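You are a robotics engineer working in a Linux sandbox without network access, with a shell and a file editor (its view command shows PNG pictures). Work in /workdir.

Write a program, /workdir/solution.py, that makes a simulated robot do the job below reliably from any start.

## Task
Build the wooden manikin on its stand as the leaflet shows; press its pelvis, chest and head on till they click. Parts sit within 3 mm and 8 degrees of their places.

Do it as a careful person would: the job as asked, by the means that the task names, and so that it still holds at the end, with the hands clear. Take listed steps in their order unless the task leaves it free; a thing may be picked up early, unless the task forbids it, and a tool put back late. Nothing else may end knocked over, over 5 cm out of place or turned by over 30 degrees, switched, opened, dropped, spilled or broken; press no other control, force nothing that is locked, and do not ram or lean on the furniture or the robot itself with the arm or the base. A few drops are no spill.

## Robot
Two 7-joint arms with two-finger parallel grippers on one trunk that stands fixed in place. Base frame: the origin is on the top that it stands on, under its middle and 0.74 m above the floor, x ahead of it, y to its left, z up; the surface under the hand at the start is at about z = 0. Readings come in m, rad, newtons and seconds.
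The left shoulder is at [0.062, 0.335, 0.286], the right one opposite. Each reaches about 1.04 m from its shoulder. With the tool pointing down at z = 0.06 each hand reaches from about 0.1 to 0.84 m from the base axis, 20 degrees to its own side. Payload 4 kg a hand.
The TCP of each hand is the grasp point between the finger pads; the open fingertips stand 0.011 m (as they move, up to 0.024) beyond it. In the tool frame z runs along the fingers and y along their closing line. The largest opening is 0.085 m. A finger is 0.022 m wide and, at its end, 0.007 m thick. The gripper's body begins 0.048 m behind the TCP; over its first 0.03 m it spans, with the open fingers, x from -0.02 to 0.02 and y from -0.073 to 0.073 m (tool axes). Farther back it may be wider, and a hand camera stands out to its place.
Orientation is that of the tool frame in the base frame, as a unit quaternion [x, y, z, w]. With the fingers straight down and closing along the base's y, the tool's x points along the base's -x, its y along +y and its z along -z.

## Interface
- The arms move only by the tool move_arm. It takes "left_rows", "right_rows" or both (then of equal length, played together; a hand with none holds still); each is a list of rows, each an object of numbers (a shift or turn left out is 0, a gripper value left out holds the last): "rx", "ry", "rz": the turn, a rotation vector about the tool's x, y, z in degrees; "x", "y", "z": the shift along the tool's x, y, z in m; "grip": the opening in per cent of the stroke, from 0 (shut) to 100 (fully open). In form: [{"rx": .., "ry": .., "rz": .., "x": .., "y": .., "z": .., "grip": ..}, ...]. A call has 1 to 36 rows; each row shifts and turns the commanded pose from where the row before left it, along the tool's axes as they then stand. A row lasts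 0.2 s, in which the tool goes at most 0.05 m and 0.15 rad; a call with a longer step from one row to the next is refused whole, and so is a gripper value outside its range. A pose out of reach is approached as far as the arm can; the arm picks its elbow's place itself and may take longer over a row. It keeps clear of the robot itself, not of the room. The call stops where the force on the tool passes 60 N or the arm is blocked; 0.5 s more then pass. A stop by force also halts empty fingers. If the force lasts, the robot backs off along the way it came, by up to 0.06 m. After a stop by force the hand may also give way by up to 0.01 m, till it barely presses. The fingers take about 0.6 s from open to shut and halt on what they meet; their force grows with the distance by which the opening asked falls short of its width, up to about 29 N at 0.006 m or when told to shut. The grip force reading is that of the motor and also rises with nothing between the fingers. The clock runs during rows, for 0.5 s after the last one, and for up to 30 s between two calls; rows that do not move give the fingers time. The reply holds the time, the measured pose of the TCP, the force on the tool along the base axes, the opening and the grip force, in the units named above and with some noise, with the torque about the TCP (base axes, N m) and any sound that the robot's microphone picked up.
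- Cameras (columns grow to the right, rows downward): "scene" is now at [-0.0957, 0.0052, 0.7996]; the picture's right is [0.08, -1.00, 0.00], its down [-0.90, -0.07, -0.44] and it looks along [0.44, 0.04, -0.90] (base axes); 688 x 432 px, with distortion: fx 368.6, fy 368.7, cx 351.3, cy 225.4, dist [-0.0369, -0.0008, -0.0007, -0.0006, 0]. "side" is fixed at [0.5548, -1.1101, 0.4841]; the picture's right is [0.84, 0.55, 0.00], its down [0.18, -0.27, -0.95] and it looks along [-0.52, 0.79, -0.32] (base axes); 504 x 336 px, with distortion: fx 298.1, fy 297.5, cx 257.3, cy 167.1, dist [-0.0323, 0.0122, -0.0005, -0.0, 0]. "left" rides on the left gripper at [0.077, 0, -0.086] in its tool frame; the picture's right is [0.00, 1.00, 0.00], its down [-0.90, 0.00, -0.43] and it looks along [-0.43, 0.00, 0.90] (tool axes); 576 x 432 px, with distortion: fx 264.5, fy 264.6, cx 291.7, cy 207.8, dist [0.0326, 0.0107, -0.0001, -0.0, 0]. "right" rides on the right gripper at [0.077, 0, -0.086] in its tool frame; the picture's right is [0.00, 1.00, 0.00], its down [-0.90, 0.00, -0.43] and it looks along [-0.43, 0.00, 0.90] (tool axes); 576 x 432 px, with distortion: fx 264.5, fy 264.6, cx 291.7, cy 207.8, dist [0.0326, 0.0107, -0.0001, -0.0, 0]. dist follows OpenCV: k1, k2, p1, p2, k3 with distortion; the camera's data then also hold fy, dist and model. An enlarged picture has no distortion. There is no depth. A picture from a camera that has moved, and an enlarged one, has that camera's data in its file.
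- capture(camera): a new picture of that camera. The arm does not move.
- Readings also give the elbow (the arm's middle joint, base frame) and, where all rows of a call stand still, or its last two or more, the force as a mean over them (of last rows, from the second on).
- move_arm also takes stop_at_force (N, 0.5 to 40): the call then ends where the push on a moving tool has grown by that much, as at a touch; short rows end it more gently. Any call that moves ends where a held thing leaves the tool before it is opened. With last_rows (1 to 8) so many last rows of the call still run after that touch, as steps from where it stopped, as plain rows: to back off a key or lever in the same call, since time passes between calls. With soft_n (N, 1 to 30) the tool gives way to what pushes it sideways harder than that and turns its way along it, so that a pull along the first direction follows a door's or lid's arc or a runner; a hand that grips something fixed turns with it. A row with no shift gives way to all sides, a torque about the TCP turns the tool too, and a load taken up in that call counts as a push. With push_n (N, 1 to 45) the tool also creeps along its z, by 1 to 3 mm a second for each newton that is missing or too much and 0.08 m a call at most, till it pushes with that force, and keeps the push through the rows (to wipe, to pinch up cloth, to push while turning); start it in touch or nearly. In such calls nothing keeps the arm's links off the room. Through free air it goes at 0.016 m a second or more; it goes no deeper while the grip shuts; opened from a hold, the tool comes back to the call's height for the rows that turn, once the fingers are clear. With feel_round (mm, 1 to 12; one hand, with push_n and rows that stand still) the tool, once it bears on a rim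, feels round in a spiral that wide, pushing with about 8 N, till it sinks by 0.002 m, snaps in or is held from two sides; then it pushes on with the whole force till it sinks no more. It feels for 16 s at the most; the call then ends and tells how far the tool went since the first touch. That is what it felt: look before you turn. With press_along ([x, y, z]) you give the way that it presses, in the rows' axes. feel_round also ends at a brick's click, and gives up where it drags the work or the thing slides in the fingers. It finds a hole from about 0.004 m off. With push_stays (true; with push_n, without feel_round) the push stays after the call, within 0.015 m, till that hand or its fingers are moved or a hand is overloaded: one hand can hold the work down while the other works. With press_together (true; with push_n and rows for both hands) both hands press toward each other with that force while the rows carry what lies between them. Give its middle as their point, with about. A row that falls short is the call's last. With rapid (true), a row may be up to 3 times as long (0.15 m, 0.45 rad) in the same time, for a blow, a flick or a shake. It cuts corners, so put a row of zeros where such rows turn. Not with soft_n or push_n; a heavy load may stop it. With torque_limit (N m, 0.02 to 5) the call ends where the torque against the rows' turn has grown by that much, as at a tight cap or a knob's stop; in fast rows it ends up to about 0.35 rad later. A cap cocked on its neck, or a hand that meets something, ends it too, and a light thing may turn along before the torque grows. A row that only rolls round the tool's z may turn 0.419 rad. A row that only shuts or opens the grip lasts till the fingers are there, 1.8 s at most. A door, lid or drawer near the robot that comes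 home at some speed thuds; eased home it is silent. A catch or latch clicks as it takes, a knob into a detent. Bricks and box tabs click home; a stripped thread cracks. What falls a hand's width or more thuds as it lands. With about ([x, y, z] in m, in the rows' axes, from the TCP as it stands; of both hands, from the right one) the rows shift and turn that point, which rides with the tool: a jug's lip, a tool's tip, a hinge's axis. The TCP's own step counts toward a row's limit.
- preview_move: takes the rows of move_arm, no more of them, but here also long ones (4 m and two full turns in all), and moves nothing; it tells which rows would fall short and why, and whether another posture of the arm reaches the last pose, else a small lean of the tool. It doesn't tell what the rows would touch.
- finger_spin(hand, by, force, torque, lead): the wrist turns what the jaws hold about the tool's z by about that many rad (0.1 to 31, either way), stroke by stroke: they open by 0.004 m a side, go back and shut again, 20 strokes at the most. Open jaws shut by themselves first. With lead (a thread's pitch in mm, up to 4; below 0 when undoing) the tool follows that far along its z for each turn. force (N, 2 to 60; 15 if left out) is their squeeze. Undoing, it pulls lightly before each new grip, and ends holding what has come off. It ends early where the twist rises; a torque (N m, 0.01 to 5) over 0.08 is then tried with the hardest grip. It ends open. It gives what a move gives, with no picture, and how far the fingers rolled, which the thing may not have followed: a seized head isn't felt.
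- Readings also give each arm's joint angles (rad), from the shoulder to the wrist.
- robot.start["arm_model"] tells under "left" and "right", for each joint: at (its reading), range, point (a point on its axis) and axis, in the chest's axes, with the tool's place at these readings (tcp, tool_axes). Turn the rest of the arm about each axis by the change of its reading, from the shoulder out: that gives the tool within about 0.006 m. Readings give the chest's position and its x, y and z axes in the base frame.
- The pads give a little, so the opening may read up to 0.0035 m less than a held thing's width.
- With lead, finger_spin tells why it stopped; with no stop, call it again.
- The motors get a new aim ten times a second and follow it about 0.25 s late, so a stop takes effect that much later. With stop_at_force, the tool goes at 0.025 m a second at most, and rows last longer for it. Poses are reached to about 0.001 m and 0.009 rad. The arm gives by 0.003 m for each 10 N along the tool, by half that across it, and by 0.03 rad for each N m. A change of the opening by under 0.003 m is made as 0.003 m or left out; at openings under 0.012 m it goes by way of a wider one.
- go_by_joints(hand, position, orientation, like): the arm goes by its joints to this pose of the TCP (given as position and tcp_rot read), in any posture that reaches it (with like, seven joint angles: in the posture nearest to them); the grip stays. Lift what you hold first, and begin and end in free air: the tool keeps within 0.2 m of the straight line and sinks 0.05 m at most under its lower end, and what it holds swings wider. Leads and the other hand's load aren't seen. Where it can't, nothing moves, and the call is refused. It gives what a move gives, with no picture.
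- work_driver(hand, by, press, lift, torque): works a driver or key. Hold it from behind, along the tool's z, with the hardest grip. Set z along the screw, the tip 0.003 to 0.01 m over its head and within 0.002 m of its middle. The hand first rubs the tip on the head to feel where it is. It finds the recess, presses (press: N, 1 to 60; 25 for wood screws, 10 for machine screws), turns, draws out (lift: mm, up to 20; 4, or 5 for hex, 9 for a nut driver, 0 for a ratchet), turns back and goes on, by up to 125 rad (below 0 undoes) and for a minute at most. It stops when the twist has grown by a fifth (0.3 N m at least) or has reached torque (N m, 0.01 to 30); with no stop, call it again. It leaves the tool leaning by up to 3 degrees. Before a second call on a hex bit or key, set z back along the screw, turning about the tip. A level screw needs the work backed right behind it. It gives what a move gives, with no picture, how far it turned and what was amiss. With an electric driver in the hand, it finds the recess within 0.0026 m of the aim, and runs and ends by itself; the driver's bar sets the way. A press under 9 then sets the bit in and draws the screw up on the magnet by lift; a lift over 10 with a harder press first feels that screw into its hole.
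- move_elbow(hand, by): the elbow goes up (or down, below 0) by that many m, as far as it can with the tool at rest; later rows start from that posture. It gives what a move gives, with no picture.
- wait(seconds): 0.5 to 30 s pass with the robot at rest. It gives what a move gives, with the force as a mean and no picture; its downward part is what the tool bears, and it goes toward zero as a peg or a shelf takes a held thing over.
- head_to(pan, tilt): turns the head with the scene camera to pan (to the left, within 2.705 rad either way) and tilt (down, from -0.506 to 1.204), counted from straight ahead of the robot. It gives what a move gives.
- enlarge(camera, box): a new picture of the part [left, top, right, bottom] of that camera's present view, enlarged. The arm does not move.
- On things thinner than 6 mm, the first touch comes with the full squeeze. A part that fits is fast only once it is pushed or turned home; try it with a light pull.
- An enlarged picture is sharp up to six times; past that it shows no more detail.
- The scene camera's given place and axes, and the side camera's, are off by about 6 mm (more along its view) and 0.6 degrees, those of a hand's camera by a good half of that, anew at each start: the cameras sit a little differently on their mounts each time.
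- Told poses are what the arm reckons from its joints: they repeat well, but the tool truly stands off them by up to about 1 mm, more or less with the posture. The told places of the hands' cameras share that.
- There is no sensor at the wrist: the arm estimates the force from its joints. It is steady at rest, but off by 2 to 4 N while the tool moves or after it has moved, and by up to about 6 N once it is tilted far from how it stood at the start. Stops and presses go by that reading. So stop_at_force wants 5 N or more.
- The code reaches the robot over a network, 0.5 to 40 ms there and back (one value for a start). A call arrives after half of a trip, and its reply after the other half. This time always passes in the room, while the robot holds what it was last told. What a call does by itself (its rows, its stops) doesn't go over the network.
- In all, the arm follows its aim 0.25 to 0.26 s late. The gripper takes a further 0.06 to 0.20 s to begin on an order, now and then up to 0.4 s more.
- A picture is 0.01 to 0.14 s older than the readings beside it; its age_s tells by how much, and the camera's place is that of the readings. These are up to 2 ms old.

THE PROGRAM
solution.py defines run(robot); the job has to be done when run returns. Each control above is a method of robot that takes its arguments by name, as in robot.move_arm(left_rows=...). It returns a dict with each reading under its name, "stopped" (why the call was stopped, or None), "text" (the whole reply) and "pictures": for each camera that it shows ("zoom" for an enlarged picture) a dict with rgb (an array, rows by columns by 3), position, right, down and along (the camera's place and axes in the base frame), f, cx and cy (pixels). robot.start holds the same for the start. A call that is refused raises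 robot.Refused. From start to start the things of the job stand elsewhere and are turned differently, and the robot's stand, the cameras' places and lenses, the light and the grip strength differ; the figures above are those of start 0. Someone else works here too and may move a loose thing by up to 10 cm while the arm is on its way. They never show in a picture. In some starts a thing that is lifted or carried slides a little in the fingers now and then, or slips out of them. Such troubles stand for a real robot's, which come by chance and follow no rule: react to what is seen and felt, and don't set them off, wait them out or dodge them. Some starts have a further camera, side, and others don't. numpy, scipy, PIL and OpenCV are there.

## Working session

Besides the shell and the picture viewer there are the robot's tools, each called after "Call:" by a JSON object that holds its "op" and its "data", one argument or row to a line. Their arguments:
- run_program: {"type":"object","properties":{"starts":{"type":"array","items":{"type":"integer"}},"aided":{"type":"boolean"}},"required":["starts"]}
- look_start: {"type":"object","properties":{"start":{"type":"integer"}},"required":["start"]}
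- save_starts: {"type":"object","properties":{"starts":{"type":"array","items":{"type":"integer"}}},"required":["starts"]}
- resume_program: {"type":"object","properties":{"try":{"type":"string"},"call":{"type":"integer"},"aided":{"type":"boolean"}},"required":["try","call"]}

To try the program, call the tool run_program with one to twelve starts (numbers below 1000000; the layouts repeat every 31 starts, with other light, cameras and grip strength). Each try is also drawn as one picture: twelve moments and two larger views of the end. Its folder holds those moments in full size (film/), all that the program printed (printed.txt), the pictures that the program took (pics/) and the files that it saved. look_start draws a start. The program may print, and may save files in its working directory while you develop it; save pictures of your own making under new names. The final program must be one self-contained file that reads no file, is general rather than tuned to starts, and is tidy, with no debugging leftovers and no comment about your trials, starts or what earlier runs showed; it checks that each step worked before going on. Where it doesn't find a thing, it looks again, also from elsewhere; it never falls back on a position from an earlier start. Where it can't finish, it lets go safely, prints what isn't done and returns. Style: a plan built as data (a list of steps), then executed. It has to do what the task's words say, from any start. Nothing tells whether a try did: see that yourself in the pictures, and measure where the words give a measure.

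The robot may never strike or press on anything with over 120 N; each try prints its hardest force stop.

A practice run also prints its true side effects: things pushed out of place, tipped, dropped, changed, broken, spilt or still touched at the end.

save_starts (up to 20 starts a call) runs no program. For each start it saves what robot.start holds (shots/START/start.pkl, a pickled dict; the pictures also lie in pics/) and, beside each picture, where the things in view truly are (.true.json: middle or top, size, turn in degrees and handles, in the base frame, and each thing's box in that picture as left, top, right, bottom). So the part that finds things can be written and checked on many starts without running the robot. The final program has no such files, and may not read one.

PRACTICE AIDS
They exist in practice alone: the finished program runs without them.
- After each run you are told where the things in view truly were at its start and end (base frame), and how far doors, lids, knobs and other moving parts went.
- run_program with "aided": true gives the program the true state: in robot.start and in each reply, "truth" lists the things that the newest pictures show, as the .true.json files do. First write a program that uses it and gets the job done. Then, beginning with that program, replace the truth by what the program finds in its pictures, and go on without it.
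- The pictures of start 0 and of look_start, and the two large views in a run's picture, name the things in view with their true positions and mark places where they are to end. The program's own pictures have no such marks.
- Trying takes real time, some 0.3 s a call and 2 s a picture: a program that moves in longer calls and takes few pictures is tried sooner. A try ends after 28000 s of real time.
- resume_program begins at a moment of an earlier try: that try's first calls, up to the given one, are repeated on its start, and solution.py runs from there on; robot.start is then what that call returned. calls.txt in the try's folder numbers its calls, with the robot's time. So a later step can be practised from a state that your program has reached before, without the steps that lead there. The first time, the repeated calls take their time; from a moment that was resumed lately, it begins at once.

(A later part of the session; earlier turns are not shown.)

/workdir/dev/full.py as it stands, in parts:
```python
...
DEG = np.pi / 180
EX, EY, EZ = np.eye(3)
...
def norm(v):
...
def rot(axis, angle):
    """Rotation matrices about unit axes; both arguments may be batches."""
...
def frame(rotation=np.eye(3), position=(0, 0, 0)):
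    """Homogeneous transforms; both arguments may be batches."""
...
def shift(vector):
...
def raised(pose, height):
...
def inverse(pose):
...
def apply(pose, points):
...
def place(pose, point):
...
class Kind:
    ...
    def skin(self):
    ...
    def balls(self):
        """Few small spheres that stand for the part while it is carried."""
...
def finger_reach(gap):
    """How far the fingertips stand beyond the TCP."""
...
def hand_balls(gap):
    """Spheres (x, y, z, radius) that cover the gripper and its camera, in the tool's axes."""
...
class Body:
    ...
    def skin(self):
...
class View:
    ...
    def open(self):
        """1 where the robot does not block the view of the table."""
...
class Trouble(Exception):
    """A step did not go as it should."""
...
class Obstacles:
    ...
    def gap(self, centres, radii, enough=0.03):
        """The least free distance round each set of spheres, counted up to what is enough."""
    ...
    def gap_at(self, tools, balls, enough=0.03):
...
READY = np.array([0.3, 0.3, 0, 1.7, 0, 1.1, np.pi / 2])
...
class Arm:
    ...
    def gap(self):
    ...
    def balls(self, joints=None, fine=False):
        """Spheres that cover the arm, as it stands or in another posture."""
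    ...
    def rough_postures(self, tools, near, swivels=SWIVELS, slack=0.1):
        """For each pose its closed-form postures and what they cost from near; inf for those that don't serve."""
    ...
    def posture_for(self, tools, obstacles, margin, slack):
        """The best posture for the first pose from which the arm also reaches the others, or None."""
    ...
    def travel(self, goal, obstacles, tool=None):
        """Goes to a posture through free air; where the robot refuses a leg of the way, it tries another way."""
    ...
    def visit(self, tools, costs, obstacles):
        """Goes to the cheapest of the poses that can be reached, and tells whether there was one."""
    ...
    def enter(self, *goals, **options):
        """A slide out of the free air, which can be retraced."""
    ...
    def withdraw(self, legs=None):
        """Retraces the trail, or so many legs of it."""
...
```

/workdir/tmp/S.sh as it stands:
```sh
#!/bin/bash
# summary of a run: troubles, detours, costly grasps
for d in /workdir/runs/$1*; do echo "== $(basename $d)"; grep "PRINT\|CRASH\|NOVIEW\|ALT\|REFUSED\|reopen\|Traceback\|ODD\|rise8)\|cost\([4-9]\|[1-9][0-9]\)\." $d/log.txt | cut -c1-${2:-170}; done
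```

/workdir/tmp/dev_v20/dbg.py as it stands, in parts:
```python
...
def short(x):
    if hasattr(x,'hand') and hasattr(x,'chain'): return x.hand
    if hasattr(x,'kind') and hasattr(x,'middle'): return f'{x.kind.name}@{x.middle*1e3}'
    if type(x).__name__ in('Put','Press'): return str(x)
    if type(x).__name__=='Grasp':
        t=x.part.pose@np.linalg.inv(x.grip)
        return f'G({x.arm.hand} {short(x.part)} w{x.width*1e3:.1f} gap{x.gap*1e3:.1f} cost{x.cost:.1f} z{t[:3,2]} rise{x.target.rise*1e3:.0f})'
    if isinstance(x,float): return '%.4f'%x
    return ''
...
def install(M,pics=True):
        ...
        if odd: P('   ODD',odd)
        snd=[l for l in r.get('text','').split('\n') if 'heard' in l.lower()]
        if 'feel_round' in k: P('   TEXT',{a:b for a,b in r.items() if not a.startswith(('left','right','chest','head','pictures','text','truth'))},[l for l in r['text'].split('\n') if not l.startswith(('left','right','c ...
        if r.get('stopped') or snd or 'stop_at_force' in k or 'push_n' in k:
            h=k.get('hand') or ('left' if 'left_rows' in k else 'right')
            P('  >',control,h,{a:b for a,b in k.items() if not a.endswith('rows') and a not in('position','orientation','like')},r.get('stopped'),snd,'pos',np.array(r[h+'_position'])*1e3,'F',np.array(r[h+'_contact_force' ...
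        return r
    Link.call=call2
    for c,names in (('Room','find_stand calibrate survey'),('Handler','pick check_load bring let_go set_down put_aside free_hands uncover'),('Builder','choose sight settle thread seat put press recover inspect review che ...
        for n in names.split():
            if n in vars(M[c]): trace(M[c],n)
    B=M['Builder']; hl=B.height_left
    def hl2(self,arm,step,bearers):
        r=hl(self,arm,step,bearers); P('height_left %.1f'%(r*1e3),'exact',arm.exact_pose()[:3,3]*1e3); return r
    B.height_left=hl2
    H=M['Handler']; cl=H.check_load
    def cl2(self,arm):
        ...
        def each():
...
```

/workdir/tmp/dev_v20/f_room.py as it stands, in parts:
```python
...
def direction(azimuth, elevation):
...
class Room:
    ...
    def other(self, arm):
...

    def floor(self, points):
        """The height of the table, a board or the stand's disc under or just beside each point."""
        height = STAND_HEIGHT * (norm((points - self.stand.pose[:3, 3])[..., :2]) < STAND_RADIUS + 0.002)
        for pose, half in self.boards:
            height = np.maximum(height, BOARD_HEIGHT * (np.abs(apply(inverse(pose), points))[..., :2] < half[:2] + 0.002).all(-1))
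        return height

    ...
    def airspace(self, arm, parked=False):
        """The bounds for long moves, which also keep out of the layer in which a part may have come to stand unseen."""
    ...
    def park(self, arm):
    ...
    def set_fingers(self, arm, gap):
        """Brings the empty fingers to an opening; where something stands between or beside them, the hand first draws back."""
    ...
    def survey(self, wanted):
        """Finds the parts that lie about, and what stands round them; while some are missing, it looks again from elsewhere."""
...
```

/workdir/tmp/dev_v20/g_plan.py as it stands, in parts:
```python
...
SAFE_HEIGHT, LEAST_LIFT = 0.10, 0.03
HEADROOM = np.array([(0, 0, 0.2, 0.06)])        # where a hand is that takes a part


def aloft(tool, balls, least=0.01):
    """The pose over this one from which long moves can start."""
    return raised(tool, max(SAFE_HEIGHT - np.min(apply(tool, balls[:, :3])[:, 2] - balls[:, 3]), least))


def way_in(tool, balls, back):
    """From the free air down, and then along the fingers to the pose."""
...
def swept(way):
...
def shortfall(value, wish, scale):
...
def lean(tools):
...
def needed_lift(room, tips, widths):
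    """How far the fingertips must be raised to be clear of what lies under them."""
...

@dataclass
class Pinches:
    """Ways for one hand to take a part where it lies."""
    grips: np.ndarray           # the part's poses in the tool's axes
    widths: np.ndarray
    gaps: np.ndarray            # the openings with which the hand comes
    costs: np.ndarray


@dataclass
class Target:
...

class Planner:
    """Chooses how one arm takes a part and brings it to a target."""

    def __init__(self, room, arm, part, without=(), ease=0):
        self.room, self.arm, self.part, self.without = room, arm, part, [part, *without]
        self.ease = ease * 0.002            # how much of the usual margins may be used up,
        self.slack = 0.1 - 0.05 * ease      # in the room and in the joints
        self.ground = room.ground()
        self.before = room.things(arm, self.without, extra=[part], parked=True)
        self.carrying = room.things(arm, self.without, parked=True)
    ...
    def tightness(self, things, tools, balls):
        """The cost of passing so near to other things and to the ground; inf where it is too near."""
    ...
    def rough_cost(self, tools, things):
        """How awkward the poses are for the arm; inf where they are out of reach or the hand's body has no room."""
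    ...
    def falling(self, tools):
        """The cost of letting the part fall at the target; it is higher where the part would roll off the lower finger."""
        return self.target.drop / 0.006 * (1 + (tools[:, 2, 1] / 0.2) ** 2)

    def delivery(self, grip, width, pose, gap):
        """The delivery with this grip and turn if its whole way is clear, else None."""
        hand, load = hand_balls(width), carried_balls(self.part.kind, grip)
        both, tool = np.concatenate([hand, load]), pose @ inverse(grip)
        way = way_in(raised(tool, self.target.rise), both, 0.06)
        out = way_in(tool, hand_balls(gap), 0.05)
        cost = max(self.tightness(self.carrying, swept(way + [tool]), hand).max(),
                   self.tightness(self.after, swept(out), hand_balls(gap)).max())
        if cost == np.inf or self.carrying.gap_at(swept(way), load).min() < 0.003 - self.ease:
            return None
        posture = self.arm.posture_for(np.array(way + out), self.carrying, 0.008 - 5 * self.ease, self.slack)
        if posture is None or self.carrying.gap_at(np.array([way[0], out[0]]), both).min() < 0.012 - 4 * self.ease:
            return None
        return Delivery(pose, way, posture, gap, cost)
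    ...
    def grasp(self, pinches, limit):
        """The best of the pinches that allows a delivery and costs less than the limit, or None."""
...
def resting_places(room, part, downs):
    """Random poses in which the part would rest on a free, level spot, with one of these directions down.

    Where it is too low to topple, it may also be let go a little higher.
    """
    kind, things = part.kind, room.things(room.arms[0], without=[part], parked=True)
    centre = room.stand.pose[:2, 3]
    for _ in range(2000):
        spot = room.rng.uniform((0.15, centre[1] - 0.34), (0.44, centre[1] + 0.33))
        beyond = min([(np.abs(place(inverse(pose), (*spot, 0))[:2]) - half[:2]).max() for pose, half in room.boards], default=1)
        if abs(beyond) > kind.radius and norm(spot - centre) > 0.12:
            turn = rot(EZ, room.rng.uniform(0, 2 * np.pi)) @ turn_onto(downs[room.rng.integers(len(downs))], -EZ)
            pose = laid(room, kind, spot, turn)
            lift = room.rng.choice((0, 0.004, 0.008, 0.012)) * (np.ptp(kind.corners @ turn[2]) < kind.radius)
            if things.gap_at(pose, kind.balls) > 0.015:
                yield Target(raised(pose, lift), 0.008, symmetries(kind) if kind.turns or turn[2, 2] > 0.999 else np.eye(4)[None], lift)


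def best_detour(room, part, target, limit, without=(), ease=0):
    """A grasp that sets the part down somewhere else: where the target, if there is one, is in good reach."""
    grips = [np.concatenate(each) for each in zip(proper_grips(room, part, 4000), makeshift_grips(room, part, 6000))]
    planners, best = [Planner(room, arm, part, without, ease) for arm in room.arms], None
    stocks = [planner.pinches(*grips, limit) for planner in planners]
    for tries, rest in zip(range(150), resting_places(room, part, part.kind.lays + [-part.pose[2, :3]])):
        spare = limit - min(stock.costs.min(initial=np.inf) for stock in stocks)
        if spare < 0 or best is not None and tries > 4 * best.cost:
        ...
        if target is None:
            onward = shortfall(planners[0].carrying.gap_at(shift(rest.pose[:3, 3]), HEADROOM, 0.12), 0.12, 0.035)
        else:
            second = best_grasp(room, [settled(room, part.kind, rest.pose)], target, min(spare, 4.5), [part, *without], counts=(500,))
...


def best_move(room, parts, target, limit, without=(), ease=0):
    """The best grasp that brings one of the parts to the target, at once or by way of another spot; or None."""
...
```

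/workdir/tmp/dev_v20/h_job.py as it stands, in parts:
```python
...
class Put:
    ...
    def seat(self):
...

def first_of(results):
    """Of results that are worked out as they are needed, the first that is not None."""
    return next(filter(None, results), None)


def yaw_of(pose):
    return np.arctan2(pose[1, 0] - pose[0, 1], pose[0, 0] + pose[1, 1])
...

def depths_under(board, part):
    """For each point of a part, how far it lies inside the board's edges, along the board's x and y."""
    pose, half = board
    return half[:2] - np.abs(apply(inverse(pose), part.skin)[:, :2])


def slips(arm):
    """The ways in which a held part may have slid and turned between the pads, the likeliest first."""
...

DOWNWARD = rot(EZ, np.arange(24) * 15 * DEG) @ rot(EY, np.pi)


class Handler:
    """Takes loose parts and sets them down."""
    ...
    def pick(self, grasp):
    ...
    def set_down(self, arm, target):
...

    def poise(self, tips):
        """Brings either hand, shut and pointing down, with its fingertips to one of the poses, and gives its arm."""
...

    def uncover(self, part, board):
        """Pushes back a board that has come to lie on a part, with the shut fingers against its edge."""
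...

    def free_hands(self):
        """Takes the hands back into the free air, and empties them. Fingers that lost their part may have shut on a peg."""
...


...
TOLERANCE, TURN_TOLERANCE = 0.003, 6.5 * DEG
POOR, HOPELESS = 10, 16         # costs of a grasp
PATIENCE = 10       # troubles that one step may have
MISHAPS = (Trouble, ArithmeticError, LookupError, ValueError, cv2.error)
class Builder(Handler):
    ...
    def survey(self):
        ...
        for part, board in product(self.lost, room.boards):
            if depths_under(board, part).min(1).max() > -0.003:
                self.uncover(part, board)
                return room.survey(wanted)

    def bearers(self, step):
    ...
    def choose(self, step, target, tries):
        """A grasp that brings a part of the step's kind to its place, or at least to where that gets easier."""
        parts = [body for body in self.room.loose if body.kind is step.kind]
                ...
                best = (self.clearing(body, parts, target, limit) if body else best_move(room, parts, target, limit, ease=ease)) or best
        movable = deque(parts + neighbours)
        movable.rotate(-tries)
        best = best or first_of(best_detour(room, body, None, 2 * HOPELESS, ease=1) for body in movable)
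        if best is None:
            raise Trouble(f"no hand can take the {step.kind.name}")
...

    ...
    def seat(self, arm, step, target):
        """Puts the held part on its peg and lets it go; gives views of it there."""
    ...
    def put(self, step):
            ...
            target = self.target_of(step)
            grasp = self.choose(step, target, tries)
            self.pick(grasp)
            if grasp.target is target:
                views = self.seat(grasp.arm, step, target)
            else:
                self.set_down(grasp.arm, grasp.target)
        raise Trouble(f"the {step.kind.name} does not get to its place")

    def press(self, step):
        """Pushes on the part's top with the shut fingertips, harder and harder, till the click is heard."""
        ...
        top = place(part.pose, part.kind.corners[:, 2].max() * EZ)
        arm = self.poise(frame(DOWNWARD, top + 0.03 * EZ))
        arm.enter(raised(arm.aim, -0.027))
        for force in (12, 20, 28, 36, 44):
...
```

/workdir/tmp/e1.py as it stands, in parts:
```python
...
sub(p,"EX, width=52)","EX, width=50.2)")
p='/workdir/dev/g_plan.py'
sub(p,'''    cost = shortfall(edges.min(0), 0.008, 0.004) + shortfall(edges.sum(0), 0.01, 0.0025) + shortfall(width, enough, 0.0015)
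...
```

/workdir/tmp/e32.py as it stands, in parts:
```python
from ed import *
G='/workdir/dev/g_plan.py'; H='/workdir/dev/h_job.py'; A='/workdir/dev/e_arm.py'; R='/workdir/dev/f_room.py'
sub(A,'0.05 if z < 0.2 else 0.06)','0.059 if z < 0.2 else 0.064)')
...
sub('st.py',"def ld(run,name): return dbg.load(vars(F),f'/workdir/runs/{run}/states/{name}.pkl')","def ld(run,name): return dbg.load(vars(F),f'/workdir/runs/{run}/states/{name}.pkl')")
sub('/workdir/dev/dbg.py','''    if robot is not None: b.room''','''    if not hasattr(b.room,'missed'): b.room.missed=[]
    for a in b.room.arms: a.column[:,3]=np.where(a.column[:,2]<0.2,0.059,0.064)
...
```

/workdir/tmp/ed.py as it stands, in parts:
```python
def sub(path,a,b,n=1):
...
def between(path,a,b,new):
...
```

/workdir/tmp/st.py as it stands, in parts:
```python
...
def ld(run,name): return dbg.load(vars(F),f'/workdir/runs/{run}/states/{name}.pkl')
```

```bash
cd /workdir; tmp/S.sh 033 170 | grep -v "033_start61" | awk '/^==/{p=($2!="033_start61")} 1' | head -150
```

```text
== 033_start56
  160 c69    pick G(left foot@[341.75 527.99  15.67] w5.6 gap10.6 cost5.9 z[-0.2   0.63 -0.75] rise14)
  863 c757      NOVIEW right
  901 c758      NOVIEW right
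 1016 c829        > REFUSED go_by_joints go_by_joints was refused: it found no way there; nothing moved {'hand': '', 'position': array([0.31, 0.37, 0.3 ]), 'orientation':
 1084 c874   pick G(right upper arm@[205.27 438.53  20.25] w15.7 gap29.7 cost5.5 z[-0.05  0.63 -0.78] rise8)
 1290 c1096     > REFUSED go_by_joints go_by_joints was refused: it found no way there; nothing moved {'hand': '', 'position': array([0.51, 0.37, 0.41]), 'orientation': a
 1307 c1120 PRINT The manikin is built.
== 033_start57
  197 c76    pick G(left foot@[314.91 684.91  15.91] w5.5 gap10.5 cost5.1 z[-0.02  0.04 -1.  ] rise8)
  417 c331  PRINT Trouble at 'put on the right shin': the left arm was stopped on its way: stopped (left hand): the held thing left the tool; the commanded pose is now th
  695 c580   pick G(left pelvis@[163.32 723.16  12.88] w57.8 gap62.8 cost5.2 z[-0.04 -0.09 -1.  ] rise8)
  879 c741   pick G(left chest@[362.72 169.97  20.71] w50.8 gap55.8 cost4.2 z[-0.3  -0.1  -0.95] rise8)
 1118 c983   pick G(right upper arm@[ 89.76 234.84   7.82] w16.1 gap30.1 cost5.7 z[ 0.11  0.29 -0.95] rise8)
 1340 c1222 PRINT The manikin is built.
== 033_start58
  163 c77    pick G(left foot@[149.02 593.85  15.12] w6.5 gap11.5 cost6.6 z[-0.57  0.36 -0.74] rise14)
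  235 c152   pick G(left foot@[159.08 683.37  15.4 ] w7.3 gap12.3 cost4.9 z[ 0.79  0.27 -0.54] rise14)
  257 c174       > REFUSED go_by_joints go_by_joints was refused: it found no way there; nothing moved {'hand': '', 'position': array([0.31, 0.65, 0.15]), 'orientation': 
  257 c175       > REFUSED go_by_joints go_by_joints was refused: it found no way there; nothing moved {'hand': '', 'position': array([0.26, 0.77, 0.14]), 'orientation': 
  333 c257     fit20 fit_load ALT3/4 shin d[-0.4  0.   4.5] r[ 0.   5.1 -0. ] 50-0/67 a0.90 
  599 c546   pick G(left waist@[395.18 554.99   8.6 ] w30.6 gap35.6 cost6.2 z[ 0.2   0.04 -0.98] rise37)
  725 c651   pick G(left chest@[347.35 262.63  29.92] w60.0 gap65.0 cost6.2 z[-0.06 -0.71 -0.7 ] rise8)
 1131 c1060 PRINT The manikin is built.
== 033_start59
  412 c303        > REFUSED go_by_joints go_by_joints was refused: it found no way there; nothing moved {'hand': '', 'position': array([0.36, 0.22, 0.25]), 'orientation':
  413 c305        > REFUSED go_by_joints go_by_joints was refused: it found no way there; nothing moved {'hand': '', 'position': array([0.36, 0.22, 0.25]), 'orientation':
  413 c307        > REFUSED go_by_joints go_by_joints was refused: it found no way there; nothing moved {'hand': '', 'position': array([0.36, 0.22, 0.25]), 'orientation':
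  414 c308        > REFUSED go_by_joints go_by_joints was refused: it found no way there; nothing moved {'hand': '', 'position': array([0.36, 0.26, 0.23]), 'orientation':
  414 c310        > REFUSED go_by_joints go_by_joints was refused: it found no way there; nothing moved {'hand': '', 'position': array([0.36, 0.24, 0.26]), 'orientation':
  415 c312        > REFUSED go_by_joints go_by_joints was refused: it found no way there; nothing moved {'hand': '', 'position': array([0.36, 0.24, 0.26]), 'orientation':
  416 c314        > REFUSED go_by_joints go_by_joints was refused: it found no way there; nothing moved {'hand': '', 'position': array([0.36, 0.21, 0.26]), 'orientation':
  417 c316        > REFUSED go_by_joints go_by_joints was refused: it found no way there; nothing moved {'hand': '', 'position': array([0.36, 0.24, 0.28]), 'orientation':
  417 c318        > REFUSED go_by_joints go_by_joints was refused: it found no way there; nothing moved {'hand': '', 'position': array([0.36, 0.24, 0.28]), 'orientation':
  418 c320        > REFUSED go_by_joints go_by_joints was refused: it found no way there; nothing moved {'hand': '', 'position': array([0.36, 0.23, 0.27]), 'orientation':
  419 c322        > REFUSED go_by_joints go_by_joints was refused: it found no way there; nothing moved {'hand': '', 'position': array([0.36, 0.23, 0.27]), 'orientation':
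  510 c429       > REFUSED go_by_joints go_by_joints was refused: it found no way there; nothing moved {'hand': '', 'position': array([0.25, 0.19, 0.22]), 'orientation': 
  548 c467   pick G(left pelvis@[361.82 495.44  12.19] w57.8 gap62.8 cost2.8 z[-0.21 -0.09 -0.97] rise8)
  693 c595        > REFUSED go_by_joints go_by_joints was refused: it found no way there; nothing moved {'hand': '', 'position': array([0.02, 0.17, 0.23]), 'orientation':
  945 c801      NOVIEW right
 1172 c1075 PRINT The manikin is built.
== 033_start60
  198 c85   PRINT Trouble at 'put on the left foot': the foot has left the fingers.
  308 c165   pick G(right foot@[445.5  259.09  15.87] w5.8 gap10.8 cost4.5 z[ 0.18  0.17 -0.97] rise8)
  338 c207  PRINT Trouble at 'put on the right foot': the right hand was stopped: stopped in row 3 (right hand): the held thing left the tool; the commanded pose is now t
  470 c244   pick G(left head@[301.73 239.42  28.36] w29.2 gap43.2 cost9.9 z[-0.18  0.04 -0.98] rise8)
  509 c269   pick G(left foot@[276.73 200.29  22.09] w5.9 gap10.9 cost9.3 z[-0.72 -0.57 -0.38] rise8)
  764 c549   pick G(left pelvis@[377.12 344.57  17.14] w6.0 gap11.0 cost4.5 z[-0.01 -0.57 -0.82] rise8)
  781 c567  PRINT Trouble at 'put on the pelvis': the left arm was stopped on its way: stopped (left hand): the held thing left the tool; the commanded pose is now the me
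  970 c707      fit86 fit_load ALT25/26 waist d[-0.5 -0.2  0.5] r[ 0.2 29.1 -0.2] 66-5/71,37-1/53,58-3/61,44-0/44 a0.93 
 1079 c816  PRINT Trouble at 'put on the head': the left arm was stopped on its way: stopped (left hand): the held thing left the tool; the commanded pose is now the meas
 1148 c878       > REFUSED go_by_joints go_by_joints was refused: it found no way there; nothing moved {'hand': '', 'position': array([0.3 , 0.08, 0.36]), 'orientation': 
 1155 c882      fit119 fit_load ALT19/43 head d[ 1.8 -0.  -0.7] r[-0.  10.2 -0. ] 46-5/54 a0.83 
 1263 c989   pick G(right upper arm@[179.75 312.78   6.85] w72.7 gap77.7 cost6.9 z[-0.17  0.04 -0.99] rise8)
 1278 c1006 PRINT Trouble at 'put on the right upper arm': the right arm was stopped on its way: stopped (right hand): the held thing left the tool; the commanded pose is
 1425 c1124     NOVIEW right
 1500 c1214 PRINT The manikin is built.
  190 c80    pick G(right foot@[ 90.76 248.46  16.07] w5.8 gap10.8 cost4.5 z[ 0.07  0.41 -0.91] rise8)
  214 c105  PRINT Trouble at 'put on the left foot': the right hand was stopped: stopped in row 1 (right hand): the held thing left the tool; the commanded pose is now th
  265 c136   pick G(right foot@[328.73 523.91  15.46] w5.4 gap10.4 cost6.8 z[ 0.2   0.51 -0.84] rise14)
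  282 c149  PRINT Trouble at 'put on the left foot': the fingers did not close on the foot.
  377 c178   pick G(left foot@[376.38 574.33  15.63] w7.1 gap12.1 cost4.4 z[ 0.07  0.13 -0.99] rise8)
  404 c203   pick G(right foot@[369.76  76.47  16.77] w5.7 gap10.7 cost4.5 z[-0.34  0.31 -0.89] rise14)
  423 c226  PRINT Trouble at 'put on the left foot': the right arm was stopped on its way: stopped (right hand): the held thing left the tool; the commanded pose is now t
  824 c325   pick G(right foot@[400.77 237.05   6.51] w5.9 gap10.9 cost5.0 z[ 0.1  -0.04 -0.99] rise8)
 1093 c358   pick G(right chest@[ 92.01 112.33  14.74] w50.3 gap55.3 cost15.1 z[-0.01  0.09 -1.  ] rise8)
 1273 c392   pick G(left chest@[428.54  62.19  17.13] w50.3 gap55.3 cost3.0 z[-0.21  0.04 -0.98] rise8)
 1408 c427   pick G(right upper arm@[183.15 212.74  21.15] w16.1 gap21.1 cost2.9 z[-0.02  0.03 -1.  ] rise8)
 1519 c455   pick G(right foot@[ 61.96 215.62   5.02] w6.2 gap20.2 cost6.6 z[ 0.01  0.02 -1.  ] rise8)
 1530 c466  PRINT Trouble at 'put on the left foot': the fingers did not close on the foot.
 1664 c495   pick G(right foot@[381.31 129.86   6.37] w7.2 gap21.2 cost4.8 z[ 0.1  -0.09 -0.99] rise8)
 1735 c528   pick G(left forearm@[228.46 107.94  51.01] w14.7 gap19.7 cost6.0 z[-0.59 -0.16 -0.79] rise8)
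 1767 c562   pick G(right foot@[183.98 108.39  22.18] w8.2 gap13.2 cost5.1 z[-0.73  0.26 -0.63] rise14)
 1827 c616  PRINT Trouble at 'put on the right foot': no hand can take the foot.
 1902 c660   pick G(left foot@[ 73.3  234.39   6.6 ] w5.9 gap10.9 cost15.2 z[ 0.58  0.52 -0.63] rise8)
 1912 c662  PRINT Trouble at 'put on the right foot': the left arm has no free way.
 1972 c698  PRINT Trouble at 'put on the right foot': no hand can take the foot.
 2036 c734   pick G(right foot@[ 72.82 234.26   5.88] w37.8 gap42.8 cost12.2 z[ 0.09  0.35 -0.93] rise8)
 2059 c755  PRINT Trouble at 'put on the right foot': the fingers did not close on the foot.
 2112 c793  PRINT Trouble at 'put on the right foot': no hand can take the foot.
 2172 c829  PRINT Trouble at 'put on the right foot': no hand can take the foot.
 2220 c864  PRINT Trouble at 'put on the right foot': no hand can take the foot.
 2267 c900  PRINT Trouble at 'put on the right foot': no hand can take the foot.
 2305 c935  PRINT Trouble at 'put on the right foot': no hand can take the foot.
 2364 c971  PRINT Trouble at 'put on the right foot': no hand can take the foot.
 2415 c1007 PRINT Trouble at 'put on the right foot': no hand can take the foot.
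 2421 c1009 PRINT Not done: put on the right foot; put on the left shin; put on the right shin; put on the left thigh; put on the right thigh; put on the pelvis; press th
== 033_start62
  220 c134   pick G(left foot@[ 252.14 -177.95   30.04] w5.9 gap10.9 cost6.9 z[-0.67  0.07 -0.74] rise14)
  503 c431     fit50 fit_load ALT1/43 pelvis d[0.2 0.3 1.5] r[-2.4  1.1  2.2] 73-11/152 a0.82 
  516 c437       > REFUSED go_by_joints go_by_joints was refused: it found no way there; nothing moved {'hand': '', 'position': array([0.31, 0.03, 0.25]), 'orientation': 
  620 c538      fit71 fit_load ALT19/20 waist d[0.4 0.1 0. ] r[ 2.6 17.  -0.5] 15-0/61,66-3/72,45-1/46,47-0/47 a0.95 
  757 c672      fit90 fit_load ALT1/43 head d[ 4.3 -0.1  0.6] r[ 0.   0.3 -1.9] 80-0/95,74-30/112 a0.82 
  959 c901  PRINT Trouble at 'put on the right forearm': the left hand was stopped: stopped in row 3 (left hand): the held thing left the tool; the commanded pose is now 
 1036 c960      fit138 fit_load ALT3/43 forearm d[-1.   0.5  5. ] r[ 0.7 -2.8  0.2] 36-13/123 a0.69 
 1088 c1009 PRINT The manikin is built.
== 033_start63
  222 c135   pick G(left foot@[ 167.07 -261.16   16.63] w5.6 gap10.6 cost4.0 z[ 0.34 -0.42 -0.84] rise14)
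  464 c389   pick G(left pelvis@[139.19 -27.56  12.53] w57.8 gap62.8 cost4.7 z[-0.1   0.67 -0.74] rise23)
  581 c520   pick G(left chest@[ 416.55 -270.65   16.13] w5.9 gap14.9 cost6.8 z[ 0.49 -0.44 -0.75] rise19)
  590 c537       > REFUSED go_by_joints go_by_joints was refused: it found no way there; nothing moved {'hand': '', 'position': array([ 0.28, -0.27,  0.26]), 'orientation
  945 c881  PRINT The manikin is built.
== 033_start64
  199 c67    pick G(right foot@[ 89.6  259.49  16.01] w5.9 gap10.9 cost6.8 z[ 0.07  0.41 -0.91] rise8)
  215 c81   PRINT Trouble at 'put on the left foot': the right hand was stopped: stopped in row 1 (right hand): the held thing left the tool; the commanded pose is now th
  283 c113   pick G(right foot@[ 90.54 261.23  15.19] w5.8 gap10.8 cost6.2 z[-0.1   0.36 -0.93] rise8)
  357 c193       ODD ['left hand out of reach, approached as far as the arm can: row 4 (row 4: the arm would meet the other arm; short by 0.009 m and 0.0 rad)']
  357 c194       ODD ['left hand out of reach, approached as far as the arm can: row 1 (row 1: the arm would meet the other arm; short by 0.009 m and 0.0 rad)']
  396 c200   pick G(right foot@[336.56 -95.54   6.34] w5.9 gap10.9 cost8.0 z[ 0.35 -0.83 -0.44] rise14)
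  440 c250       ODD ['right hand out of reach, approached as far as the arm can: row 4 (row 4: the arm would meet the other arm; short by 0.005 m and 0.0 rad)']
  440 c251       ODD ['right hand out of reach, approached as far as the arm can: row 1 (row 1: the arm would meet the other arm; short by 0.007 m and 0.0 rad)']
  527 c310   pick G(right shin@[123.68  95.48  11.62] w20.1 gap25.1 cost7.5 z[-0.66  0.07 -0.75] rise8)
  550 c339    fit33 set_down ALT1/2 shin d[ 2.6 -4.  -4.5] r[15.7 11.6 -0.5] 204-8/212,207-8/215 a0.95 
  730 c509       > REFUSED go_by_joints go_by_joints was refused: it found no way there; nothing moved {'hand': '', 'position': array([0.21, 0.22, 0.16]), 'orientation': 
  853 c631       > REFUSED go_by_joints go_by_joints was refused: it found no way there; nothing moved {'hand': '', 'position': array([ 0.27, -0.01,  0.28]), 'orientation
 1017 c786   pick G(left upper arm@[ 192.24 -337.29   20.05] w16.1 gap21.1 cost4.8 z[-0.25 -0.01 -0.97] rise16)
 1040 c815       > REFUSED go_by_joints go_by_joints was refused: it found no way there; nothing moved {'hand': '', 'position': array([ 0.25, -0.5 ,  0.42]), 'orientation
 1043 c818       > REFUSED go_by_joints go_by_joints was refused: it found no way there; nothing moved {'hand': '', 'position': array([ 0.46, -0.39,  0.63]), 'orientation
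 1046 c821       > REFUSED go_by_joints go_by_joints was refused: it found no way there; nothing moved {'hand': '', 'position': array([ 0.5 , -0.13,  0.51]), 'orientation
 1083 c861  PRINT Trouble at 'put on the right upper arm': the upper arm has left the fingers.
 1310 c1089 PRINT The manikin is built.
== 033_start65
  163 c69    pick G(left foot@[360.14 556.37  15.45] w5.6 gap10.6 cost4.7 z[-0.15  0.52 -0.84] rise14)
  173 c79   PRINT Trouble at 'put on the left foot': the fingers did not close on the foot.
  239 c122       > REFUSED go_by_joints go_by_joints was refused: it found no way there; nothing moved {'hand': '', 'position': array([0.28, 0.45, 0.19]), 'orientation': 
  246 c125       > REFUSED go_by_joints go_by_joints was refused: it found no way there; nothing moved {'hand': '', 'position': array([0.23, 0.47, 0.14]), 'orientation': 
  669 c602  PRINT Trouble at 'put on the pelvis': the pelvis does not go on its peg.
  945 c812   pick G(left chest@[339.45 223.59  29.73] w50.8 gap59.8 cost5.2 z[ 0.04 -0.06 -1.  ] rise8)
  982 c859      fit100 fit_load ALT10/43 chest d[-1.1 -0.1  0.8] r[-1.  -2.4 -1. ] 118-38/208 a0.74 
 1055 c891      NOVIEW right
 1232 c1092  pick G(left upper arm@[309.83 719.08  21.28] w15.8 gap20.8 cost4.0 z[-0.13  0.26 -0.96] rise16)
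 1411 c1289 PRINT The manikin is built.
== 033_start66
  631 c542   pick G(left chest@[433.35 165.32  15.81] w50.8 gap55.8 cost4.7 z[ 0.39  0.29 -0.87] rise19)
  876 c789        > REFUSED go_by_joints go_by_joints was refused: it found no way there; nothing moved {'hand': '', 'position': array([0.13, 0.12, 0.32]), 'orientation':
  877 c791        > REFUSED go_by_joints go_by_joints was refused: it found no way there; nothing moved {'hand': '', 'position': array([0.13, 0.12, 0.32]), 'orientation':
  878 c793        > REFUSED go_by_joints go_by_joints was refused: it found no way there; nothing moved {'hand': '', 'position': array([0.13, 0.12, 0.32]), 'orientation':
  880 c796        > REFUSED go_by_joints go_by_joints was refused: it found no way there; nothing moved {'hand': '', 'position': array([0.13, 0.12, 0.32]), 'orientation':
  881 c798        > REFUSED go_by_joints go_by_joints was refused: it found no way there; nothing moved {'hand': '', 'position': array([0.12, 0.14, 0.34]), 'orientation':
  883 c801        > REFUSED go_by_joints go_by_joints was refused: it found no way there; nothing moved {'hand': '', 'position': array([0.13, 0.12, 0.32]), 'orientation':
  885 c804        > REFUSED go_by_joints go_by_joints was refused: it found no way there; nothing moved {'hand': '', 'position': array([0.13, 0.12, 0.32]), 'orientation':
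  886 c806        > REFUSED go_by_joints go_by_joints was refused: it found no way there; nothing moved {'hand': '', 'position': array([0.13, 0.12, 0.32]), 'orientation':
 1038 c952  PRINT The manikin is built.
== 033_start67
  512 c419   pick G(left pelvis@[216.57 389.26  11.36] w57.8 gap66.8 cost3.2 z[-0.62  0.05 -0.78] rise8)
  525 c437     fit51 fit_load ALT22/23 pelvis d[-5.   1.5 -1.5] r[ -1.9 -12.7  -0.9] 100-4/174 a0.91 
  538 c445  PRINT Trouble at 'put on the pelvis': the left arm was stopped on its way: stopped (left hand): the held thing left the tool; the commanded pose is now the me
  630 c481   pick G(left pelvis@[484.19  78.76  17.55] w55.8 gap64.8 cost10.1 z[ 0.21 -0.3  -0.93] rise8)
  707 c529   pick G(left pelvis@[372.41  39.74  17.79] w31.9 gap36.9 cost2.9 z[ 0.13 -0.14 -0.98] rise8)
  742 c555   pick G(left pelvis@[438.44 368.16  17.81] w31.9 gap36.9 cost2.8 z[-0.19 -0.03 -0.98] rise8)
```

```bash
cd /workdir; cat dev/a_base.py; cat tmp/ed.py; cat dev/build.py; grep -n "" runs/033_start61/calls.txt | sed -n '612,620p'; ls runs | tail -22; grep -c REFUSED runs/033_start61/log.txt
```

```text
"""Builds the wooden manikin on its stand, as the leaflet shows."""
from collections import Counter, deque
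from copy import copy
from dataclasses import dataclass, field
from functools import cache, cached_property
from itertools import product

import cv2
import numpy as np
from scipy import ndimage
from scipy.optimize import least_squares
from scipy.sparse.csgraph import dijkstra
from scipy.spatial import ConvexHull, cKDTree
from scipy.spatial.distance import cdist
from scipy.spatial.transform import Rotation

MM = 0.001
DEG = np.pi / 180
EX, EY, EZ = np.eye(3)
HANDS = ("left", "right")


# ---------------------------------------------------------------- geometry

def unit(v):
    v = np.asarray(v, float)
    return v / np.maximum(np.linalg.norm(v, axis=-1, keepdims=True), 1e-12)


def norm(v):
    return np.linalg.norm(v, axis=-1)


def rot(axis, angle):
    """Rotation matrices about unit axes; both arguments may be batches."""
    axis, angle = np.asarray(axis, float), np.asarray(angle, float)[..., None, None]
    cross = np.cross(np.eye(3), axis[..., None, :])
    return np.eye(3) + np.sin(angle) * cross + (1 - np.cos(angle)) * (cross @ cross)


def rot_from(vector):
    return rot(unit(vector), norm(vector))


def rot_vector(matrix):
    return Rotation.from_matrix(matrix).as_rotvec()


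def frame(rotation=np.eye(3), position=(0, 0, 0)):
    """Homogeneous transforms; both arguments may be batches."""
    rotation, position = np.asarray(rotation, float), np.asarray(position, float)
    out = np.zeros(np.broadcast_shapes(rotation.shape[:-2], position.shape[:-1]) + (4, 4))
    out[..., :3, :3], out[..., :3, 3], out[..., 3, 3] = rotation, position, 1
    return out


def shift(vector):
    return frame(position=vector)


def raised(pose, height):
    return shift(np.multiply.outer(height, EZ)) @ pose


def inverse(pose):
    back = np.swapaxes(pose[..., :3, :3], -1, -2)
    return frame(back, -(back @ pose[..., :3, 3:])[..., 0])


def apply(pose, points):
    return np.asarray(points) @ np.swapaxes(pose[..., :3, :3], -1, -2) + pose[..., None, :3, 3]


def place(pose, point):
    return pose[..., :3, :3] @ np.asarray(point, float) + pose[..., :3, 3]


def nudged(pose, step):
    """The pose shifted by step[:3] and turned about its own origin by step[3:], in the outer axes."""
    return frame(rot_from(step[3:]) @ pose[:3, :3], pose[:3, 3] + step[:3])


def offset(pose, start):
    """The step that nudges start into pose."""
    return np.r_[pose[:3, 3] - start[:3, 3], rot_vector(pose[:3, :3] @ start[:3, :3].T)]


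def wrap(angle):
    return (angle + np.pi) % (2 * np.pi) - np.pi


def angle_between(a, b):
    return np.arccos(np.clip(np.sum(unit(a) * unit(b), axis=-1), -1, 1))


def line_of(start, end, step=0.01, turn=3 * DEG):
    """Poses along the straight line from start to end, without start."""
    way = offset(end, start)
    count = max(1, int(np.ceil(max(norm(way[:3]) / step, norm(way[3:]) / turn) - 1e-9)))
    return np.array([nudged(start, way * (i + 1) / count) for i in range(count)])
def sub(path,a,b,n=1):
    s=open(path).read(); assert s.count(a)>=1,(path,a); assert n==0 or s.count(a)==n,(path,a,s.count(a)); open(path,'w').write(s.replace(a,b))
def between(path,a,b,new):
    s=open(path).read(); assert s.count(a)==1,(a,s.count(a)); i=s.index(a); j=s.index(b,i+1) if b else len(s); open(path,'w').write(s[:i]+new+s[j:])
import re,sys,shutil
parts=[]
for n in 'a_base b_shapes c_vision d_survey e_arm f_room g_plan h_job'.split():
    s=open(f'/workdir/dev/{n}.py').read()
    parts.append(re.sub(r'^from [a-h]_\w+ import \*\n+','',s).rstrip('\n')+'\n')
full='\n\n'.join(parts)
open('/workdir/dev/full.py','w').write(full)
if sys.argv[1:]==['final']: open('/workdir/solution.py','w').write(full)
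else: open('/workdir/solution.py','w').write('''import sys
sys.path.insert(0,'/workdir/dev')
import full, dbg
dbg.install(vars(full))
full.print=lambda *a: dbg.P('PRINT',*a)
def run(robot):
    try: full.run(robot)
    except Exception as e:
        import traceback; dbg.P('CRASH',traceback.format_exc()); print('CRASH',repr(e))
    dbg.P('END')
''')
print(full.count('\n'),'lines')
612:612 1458.0 s move_arm
613:613 1458.0 s enlarge
614:614 1458.0 s enlarge
615:615 1464.8 s go_by_joints
616:616 1466.1 s move_arm
617:617 1490.3 s go_by_joints
618:618 1494.4 s go_by_joints
619:619 1497.4 s go_by_joints
620:620 1499.9 s go_by_joints
030_start48
030_start49
030_start50
030_start51
030_start52
030_start53
030_start54
030_start55
031_start54
032_start50
033_start56
033_start57
033_start58
033_start59
033_start60
033_start61
033_start62
033_start63
033_start64
033_start65
033_start66
033_start67
0
```

```bash
cd /workdir/tmp; cat > e30.py <<'E'
from ed import *
G='/workdir/dev/g_plan.py'; H='/workdir/dev/h_job.py'
sub(G,'''class Planner:
    """Chooses how''','''@dataclass
class Shove:
    """A push with the shut fingertips."""
    arm: Arm
    way: list                   # of the tool, from the free air to the push's end
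    posture: np.ndarray         # at the way's start


class Planner:
    """Chooses how''')
sub(G,'''        return self.target.drop / 0.006 * (1 + (tools[:, 2, 1] / 0.2) ** 2)
''','''        return self.target.drop / 0.006 * (1 + (tools[:, 2, 1] / 0.2) ** 2)

    def crampedness(self, spots):
        """The cost of the part's lying at the spots, by the room that a hand has over them."""
        return shortfall(self.carrying.gap_at(shift(spots), HEADROOM, 0.12), 0.12, 0.035)

    def shove(self, start, end):
        """The shove between these poses of the tool if its whole way is clear, else None."""
        hand = hand_balls(0)
        way = way_in(start, hand, 0.045) + [end]
        if self.tightness(self.before, swept(way[:3]), hand).max() > 2 or self.carrying.gap_at(swept(way[2:]), hand).min() < 0.003:
            return None
        posture = self.arm.posture_for(np.array(way), self.carrying, 0.012, self.slack)
        return None if posture is None else Shove(self.arm, way, posture)
''')
sub(G,'''            onward = shortfall(planners[0].carrying.gap_at(shift(rest.pose[:3, 3]), HEADROOM, 0.12), 0.12, 0.035)
''','''            onward = planners[0].crampedness(rest.pose[:3, 3])
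''')
s=open(G).read()
s+='''

def best_shove(room, part, spots, pushes, costs):
    """The cheapest of the pushes, from these spots near a part, for which a hand has room; or None."""
    rng, count = room.rng, len(spots)
    yaws = np.arctan2(pushes[:, 1], pushes[:, 0]) + rng.normal(rng.choice((-90, 90), count), 15) * DEG
    leans = rot(direction(rng.uniform(0, 2 * np.pi, count), 0), rng.uniform(0, 50 * DEG, count))
    tips = frame(leans @ rot(EZ, yaws) @ rot(EY, np.pi), spots * (1, 1, 0))
    starts = raised(tips, needed_lift(room, tips, np.zeros(count)) + 0.0015) @ shift(-finger_reach(0) * EZ)
    ends, planners = shift(pushes) @ starts, [Planner(room, arm, part) for arm in room.arms]
    costs = np.array([costs + lean(tips) + each.rough_cost(starts, each.before) + each.rough_cost(ends, each.carrying) for each in planners])
    cheapest = zip(*np.unravel_index(np.argsort(costs, axis=None)[:300], costs.shape))
    return first_of(planners[which].shove(starts[i], ends[i]) for which, i in cheapest if costs[which, i] < np.inf)


def best_slide(room, part, count=2000):
    """A shove that slides a part to where a hand has more room to take it; None if there is none, or if the part may sit on a peg."""
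    floor = room.floor(part.middle[None])[0]
    if part.skin[:, 2].min() > floor + 0.004 or floor > 0 and part.pose[2, 2] > 0.8:
        return None
    planner, body = Planner(room, room.arms[0], part), apply(part.pose, part.kind.balls[:, :3])
    ways, lengths = direction(room.rng.uniform(0, 2 * np.pi, count), 0), room.rng.uniform(0.04, 0.12, (count, 1))
    behind, ends = 0.018 - np.min(ways @ (body - part.middle).T, 1, keepdims=True), part.middle + lengths * ways
    paths = (body + np.linspace(0.2, 1, 5)[:, None, None] * (lengths * ways)[:, None, None]).reshape(count, -1, 3)
    free = (room.floor(paths).max(1) <= floor) & (planner.carrying.gap(paths, np.zeros(1), 0.005) > 0.004)
    low, high = room.work_area()
    astray = norm(ends[:, :2] - np.clip(ends[:, :2], low, high))
    costs = np.where(free, planner.crampedness(ends) + astray / 0.02, np.inf)
    return best_shove(room, part, part.middle - behind * ways, (behind + lengths - 0.008) * ways, costs)


def best_uncovering(room, part, board, count=600):
    """A shove against the edge of a board that lies on a part, which lays the part bare; or None."""
    (pose, half), depths = board, depths_under(board, part).max(0)
    middle, axis = place(inverse(pose), part.middle), depths.argmin()
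    out, along = (np.sign(middle[i]) * pose[:3, i] for i in (axis, 1 - axis))
    aside = room.rng.uniform(0.02, 0.07, count)
    spots = part.middle + (half[axis] + 0.02 - abs(middle[axis])) * out - np.outer(part.kind.radius + aside, along)
    return best_shove(room, part, spots, np.tile(-(0.02 + depths[axis] + 0.01) * out, (count, 1)), aside / 0.05)
'''
open(G,'w').write(s)
sub(G,'''    centre = room.stand.pose[:2, 3]
    for _ in range(2000):
        spot = room.rng.uniform((0.15, centre[1] - 0.34), (0.44, centre[1] + 0.33))
''','''    for _ in range(2000):
        spot = room.rng.uniform(*room.work_area())
''')
sub(G,"norm(spot - centre) > 0.12","norm(spot - room.stand.pose[:2, 3]) > 0.12")
sub(G,'''def aloft(tool''','''def first_of(results):
    """Of results that are worked out as they are needed, the first that is not None."""
    return next(filter(None, results), None)


def aloft(tool''')
sub(H,'''def first_of(results):
    """Of results that are worked out as they are needed, the first that is not None."""
    return next(filter(None, results), None)


''','')
sub(H,'''def depths_under(board, part):
    """For each point of a part, how far it lies inside the board's edges, along the board's x and y."""
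    pose, half = board
    return half[:2] - np.abs(apply(inverse(pose), part.skin)[:, :2])


''','')
sub(G,'''def best_uncovering(''','''def depths_under(board, part):
    """For each point of a part, how far it lies inside the board's edges, along the board's x and y."""
    pose, half = board
    return half[:2] - np.abs(apply(inverse(pose), part.skin)[:, :2])


def best_uncovering(''')
sub('/workdir/dev/f_room.py','''    def floor(self, points):''','''    def work_area(self):
        """The corners of the stretch of the table on which parts may be set down."""
        y = self.stand.pose[1, 3]
        return (0.15, y - 0.34), (0.44, y + 0.33)

    def floor(self, points):''')
between(H,'''    def uncover(self, part, board):''','''    def free_hands(self):''','''    def shove(self, shove):
        room, arm = self.room, shove.arm
        room.park(room.other(arm))
        room.set_fingers(arm, 0)
        arm.travel(shove.posture, room.airspace(arm), shove.way[0])
        arm.enter(shove.way[1])
        arm.enter(*shove.way[2:], step=0.004, stop_at_force=12)
        arm.withdraw()

''')
sub(H,'''            if depths_under(board, part).min(1).max() > -0.003:
                self.uncover(part, board)
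                return room.survey(wanted)
''','''            shove = depths_under(board, part).min(1).max() > -0.003 and best_uncovering(room, part, board)
            if shove:
                self.shove(shove)
                return room.survey(wanted)
''')
sub(H,'''        """A grasp that brings a part of the step's kind to its place, or at least to where that gets easier."""''',
'''        """A grasp that brings a part of the step's kind to its place; failing that, a grasp or shove after which that may be easier."""''')
sub(H,'''        movable = deque(parts + neighbours)
        movable.rotate(-tries)
        best = best or first_of(best_detour(room, body, None, 2 * HOPELESS, ease=1) for body in movable)
''','''        resorts = deque([*product([any_detour, best_slide], parts), *product([any_detour], neighbours)])
        resorts.rotate(-tries)
        best = best or first_of(find(room, body) for find, body in resorts)
''')
sub(G,'''def best_move(room''','''def any_detour(room, part):
    """A grasp that moves the part to a roomier spot, even a poor one; or None."""
    return best_detour(room, part, None, 2 * HOPELESS, ease=1)


def best_move(room''')
sub(H,'''POOR, HOPELESS = 10, 16         # costs of a grasp
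''','')
sub(G,'''HEADROOM = np''','''POOR, HOPELESS = 10, 16                         # costs of a grasp
HEADROOM = np''')
sub(H,'''            grasp = self.choose(step, target, tries)
            self.pick(grasp)
            if grasp.target is target:
                views = self.seat(grasp.arm, step, target)
            else:
                self.set_down(grasp.arm, grasp.target)
''','''            move = self.choose(step, target, tries)
            if isinstance(move, Shove):
                self.shove(move)
                self.survey()
            elif move.target is target:
                self.pick(move)
                views = self.seat(move.arm, step, target)
            else:
                self.pick(move)
                self.set_down(move.arm, move.target)
''')
between(H,'''    def poise(self, tips):''','''    def shove(self, shove):''','')
sub(H,'''        arm = self.poise(frame(DOWNWARD, top + 0.03 * EZ))
''','''        arm = self.poise(top + 0.03 * EZ)
''')
sub(H,'''    def press(self, step):''','''    def poise(self, spot):
        """Brings either hand, shut and pointing down, with its fingertips to the spot, and gives its arm."""
        room, tools = self.room, frame(rot(EZ, np.arange(24) * 15 * DEG) @ rot(EY, np.pi), spot + finger_reach(0) * EZ)
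        for arm in sorted(room.arms, key=lambda arm: arm.rough_postures(tools, READY)[1].min()):
            room.park(room.other(arm))
            room.set_fingers(arm, 0)
            if arm.visit(tools, np.zeros(len(tools)), room.airspace(arm)):
                return arm
        raise Trouble("no hand gets over the figure")

    def press(self, step):''')
sub(H,'''DOWNWARD = rot(EZ, np.arange(24) * 15 * DEG) @ rot(EY, np.pi)


''','')
sub('/workdir/dev/dbg.py','free_hands uncover','free_hands shove')
sub('/workdir/dev/dbg.py','''    if isinstance(x,float)''','''    if type(x).__name__=='Shove': return f'S({x.arm.hand} {x.way[2][:3,3]*1e3} -> {x.way[3][:3,3]*1e3} z{x.way[2][:3,2]})'
    if isinstance(x,float)''')
E
python e30.py && python ../dev/build.py && cat > q2.py <<'E'
from st import *
np.set_printoptions(precision=2,suppress=True)
for run,s,kinds in [('033_start61','s616',['foot']),('033_start61','s793',['foot']),('033_start61','s325',['foot','chest','thigh']),('033_start61','s80',None)]:
    b=ld(run,s); r=b.room
    for p in r.loose:
        if kinds and p.kind.name not in kinds: continue
        t=time.time(); sh=best_slide(r,p); pl=Planner(r,r.arms[0],p)
        print(s,dbg.short(p),'%.1f'%pl.crampedness(p.middle),dbg.short(sh) if sh else None,'%.1fs'%(time.time()-t),flush=True)
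E
python q2.py; ls ../runs/031_start54/states ../runs/030_start54/states; grep -n "uncover" ../runs/031_start54/log.txt; cat ../runs/031_start54/solution.py | grep load; head -3 ../runs/031_start54/calls.txt
```

```text
2476 lines
s616 foot@[ 72.61 234.2    6.02] 17.8 S(right [117.71 252.58  30.61] -> [ -8.61 178.15  30.61] z[-0.52  0.03 -0.85]) 0.9s
s793 foot@[ 70.64 235.6    6.05] 18.2 S(right [ 42.52 246.99  30.96] -> [105.59 195.3   30.96] z[ 0.01  0.48 -0.88]) 0.5s
s325 chest@[ 92.01 112.33  14.74] 2.5 S(right [106.04  72.39  31.95] -> [101.64 153.76  31.95] z[-0.47 -0.31 -0.82]) 1.9s
s325 thigh@[361.23 213.45  35.25] 0.8 S(right [366.19 241.05  29.5 ] -> [339.46 127.5   29.5 ] z[ 0.07  0.04 -1.  ]) 0.9s
s325 thigh@[ 83.82 508.84  34.62] 3.3 S(left [ 62.89 498.85  30.71] -> [106.72 572.32  30.71] z[ 0.24 -0.64 -0.73]) 0.6s
s325 foot@[400.77 237.05   6.51] 5.0 S(right [400.5  277.15  28.7 ] -> [400.96 200.79  28.7 ] z[ 0.   -0.01 -1.  ]) 1.0s
s325 foot@[ 61.96 215.62   5.02] 13.7 S(right [ 90.78 237.11  31.09] -> [ 36.89 151.35  31.09] z[-0.41  0.36 -0.84]) 0.7s
s80 chest@[ 92.22 112.46  15.49] 2.4 S(right [125.17  67.29  31.28] -> [ 83.4  143.36  31.28] z[-0.3  -0.06 -0.95]) 1.9s
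s80 pelvis@[360.99 666.13  11.66] 1.5 S(left [345.4  617.8   28.72] -> [374.38 711.33  28.72] z[ 0.01 -0.04 -1.  ]) 0.9s
s80 head@[344.86 365.38  13.62] 0.7 S(left [356.09 323.29  30.89] -> [334.76 459.85  30.89] z[-0.23  0.26 -0.94]) 0.6s
s80 thigh@[361.18 213.82  35.19] 0.7 S(left [374.65 235.92  32.7 ] -> [352.82 120.14  32.7 ] z[-0.33  0.27 -0.9 ]) 0.9s
s80 thigh@[ 84.03 509.36  35.27] 3.2 S(left [ 83.23 495.05  31.2 ] -> [114.45 632.3   31.2 ] z[-0.24 -0.6  -0.76]) 0.7s
s80 waist@[212.34 647.56  22.67] 0.2 None 0.0s
s80 upper arm@[183.22 212.96  21.25] 4.4 None 0.0s
s80 upper arm@[268.15 583.4   21.22] 0.1 None 0.0s
s80 shin@[352.04 259.99  34.94] 0.4 S(left [368.11 245.34  32.05] -> [340.1  322.13  32.05] z[-0.27 -0.48 -0.84]) 1.0s
s80 shin@[294.86 679.75  49.61] 0.0 None 0.0s
s80 foot@[ 90.76 248.46  16.07] 20.0 S(right [118.66 274.31  30.18] -> [ 67.45 187.01  30.18] z[-0.6  -0.12 -0.79]) 0.5s
s80 foot@[328.7  524.77  14.84] 0.4 S(left [333.03 560.96  39.65] -> [330.46 488.05  39.65] z[-0.12  0.05 -0.99]) 0.4s
s80 forearm@[229.18 178.09  51.74] 0.2 None 0.0s
s80 forearm@[228.78 108.12  51.35] 0.0 None 0.0s
../runs/030_start54/states:
s133.pkl
s220.pkl
s269.pkl
s325.pkl
s382.pkl
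s448.pkl
s452.pkl
s521.pkl
s594.pkl
s602.pkl
s654.pkl
s706.pkl
s757.pkl
s78.pkl
s809.pkl
s861.pkl
s913.pkl
t452.pkl
t602.pkl
t654.pkl
t706.pkl
t757.pkl
t809.pkl
t861.pkl
t913.pkl

../runs/031_start54/states:
s0.pkl
s113.pkl
s174.pkl
s183.pkl
s253.pkl
s329.pkl
s337.pkl
s4.pkl
s409.pkl
s417.pkl
s475.pkl
s599.pkl
s661.pkl
s707.pkl
t4.pkl
w218.pkl
w379.pkl
17:  403 c73    uncover waist@[324.79 871.43   7.31] 
    b=dbg.load(vars(full),'/workdir/runs/030_start54/states/s452.pkl',robot)
1 1.2 s move_arm
2 2.3 s move_arm
3 5.6 s go_by_joints
```

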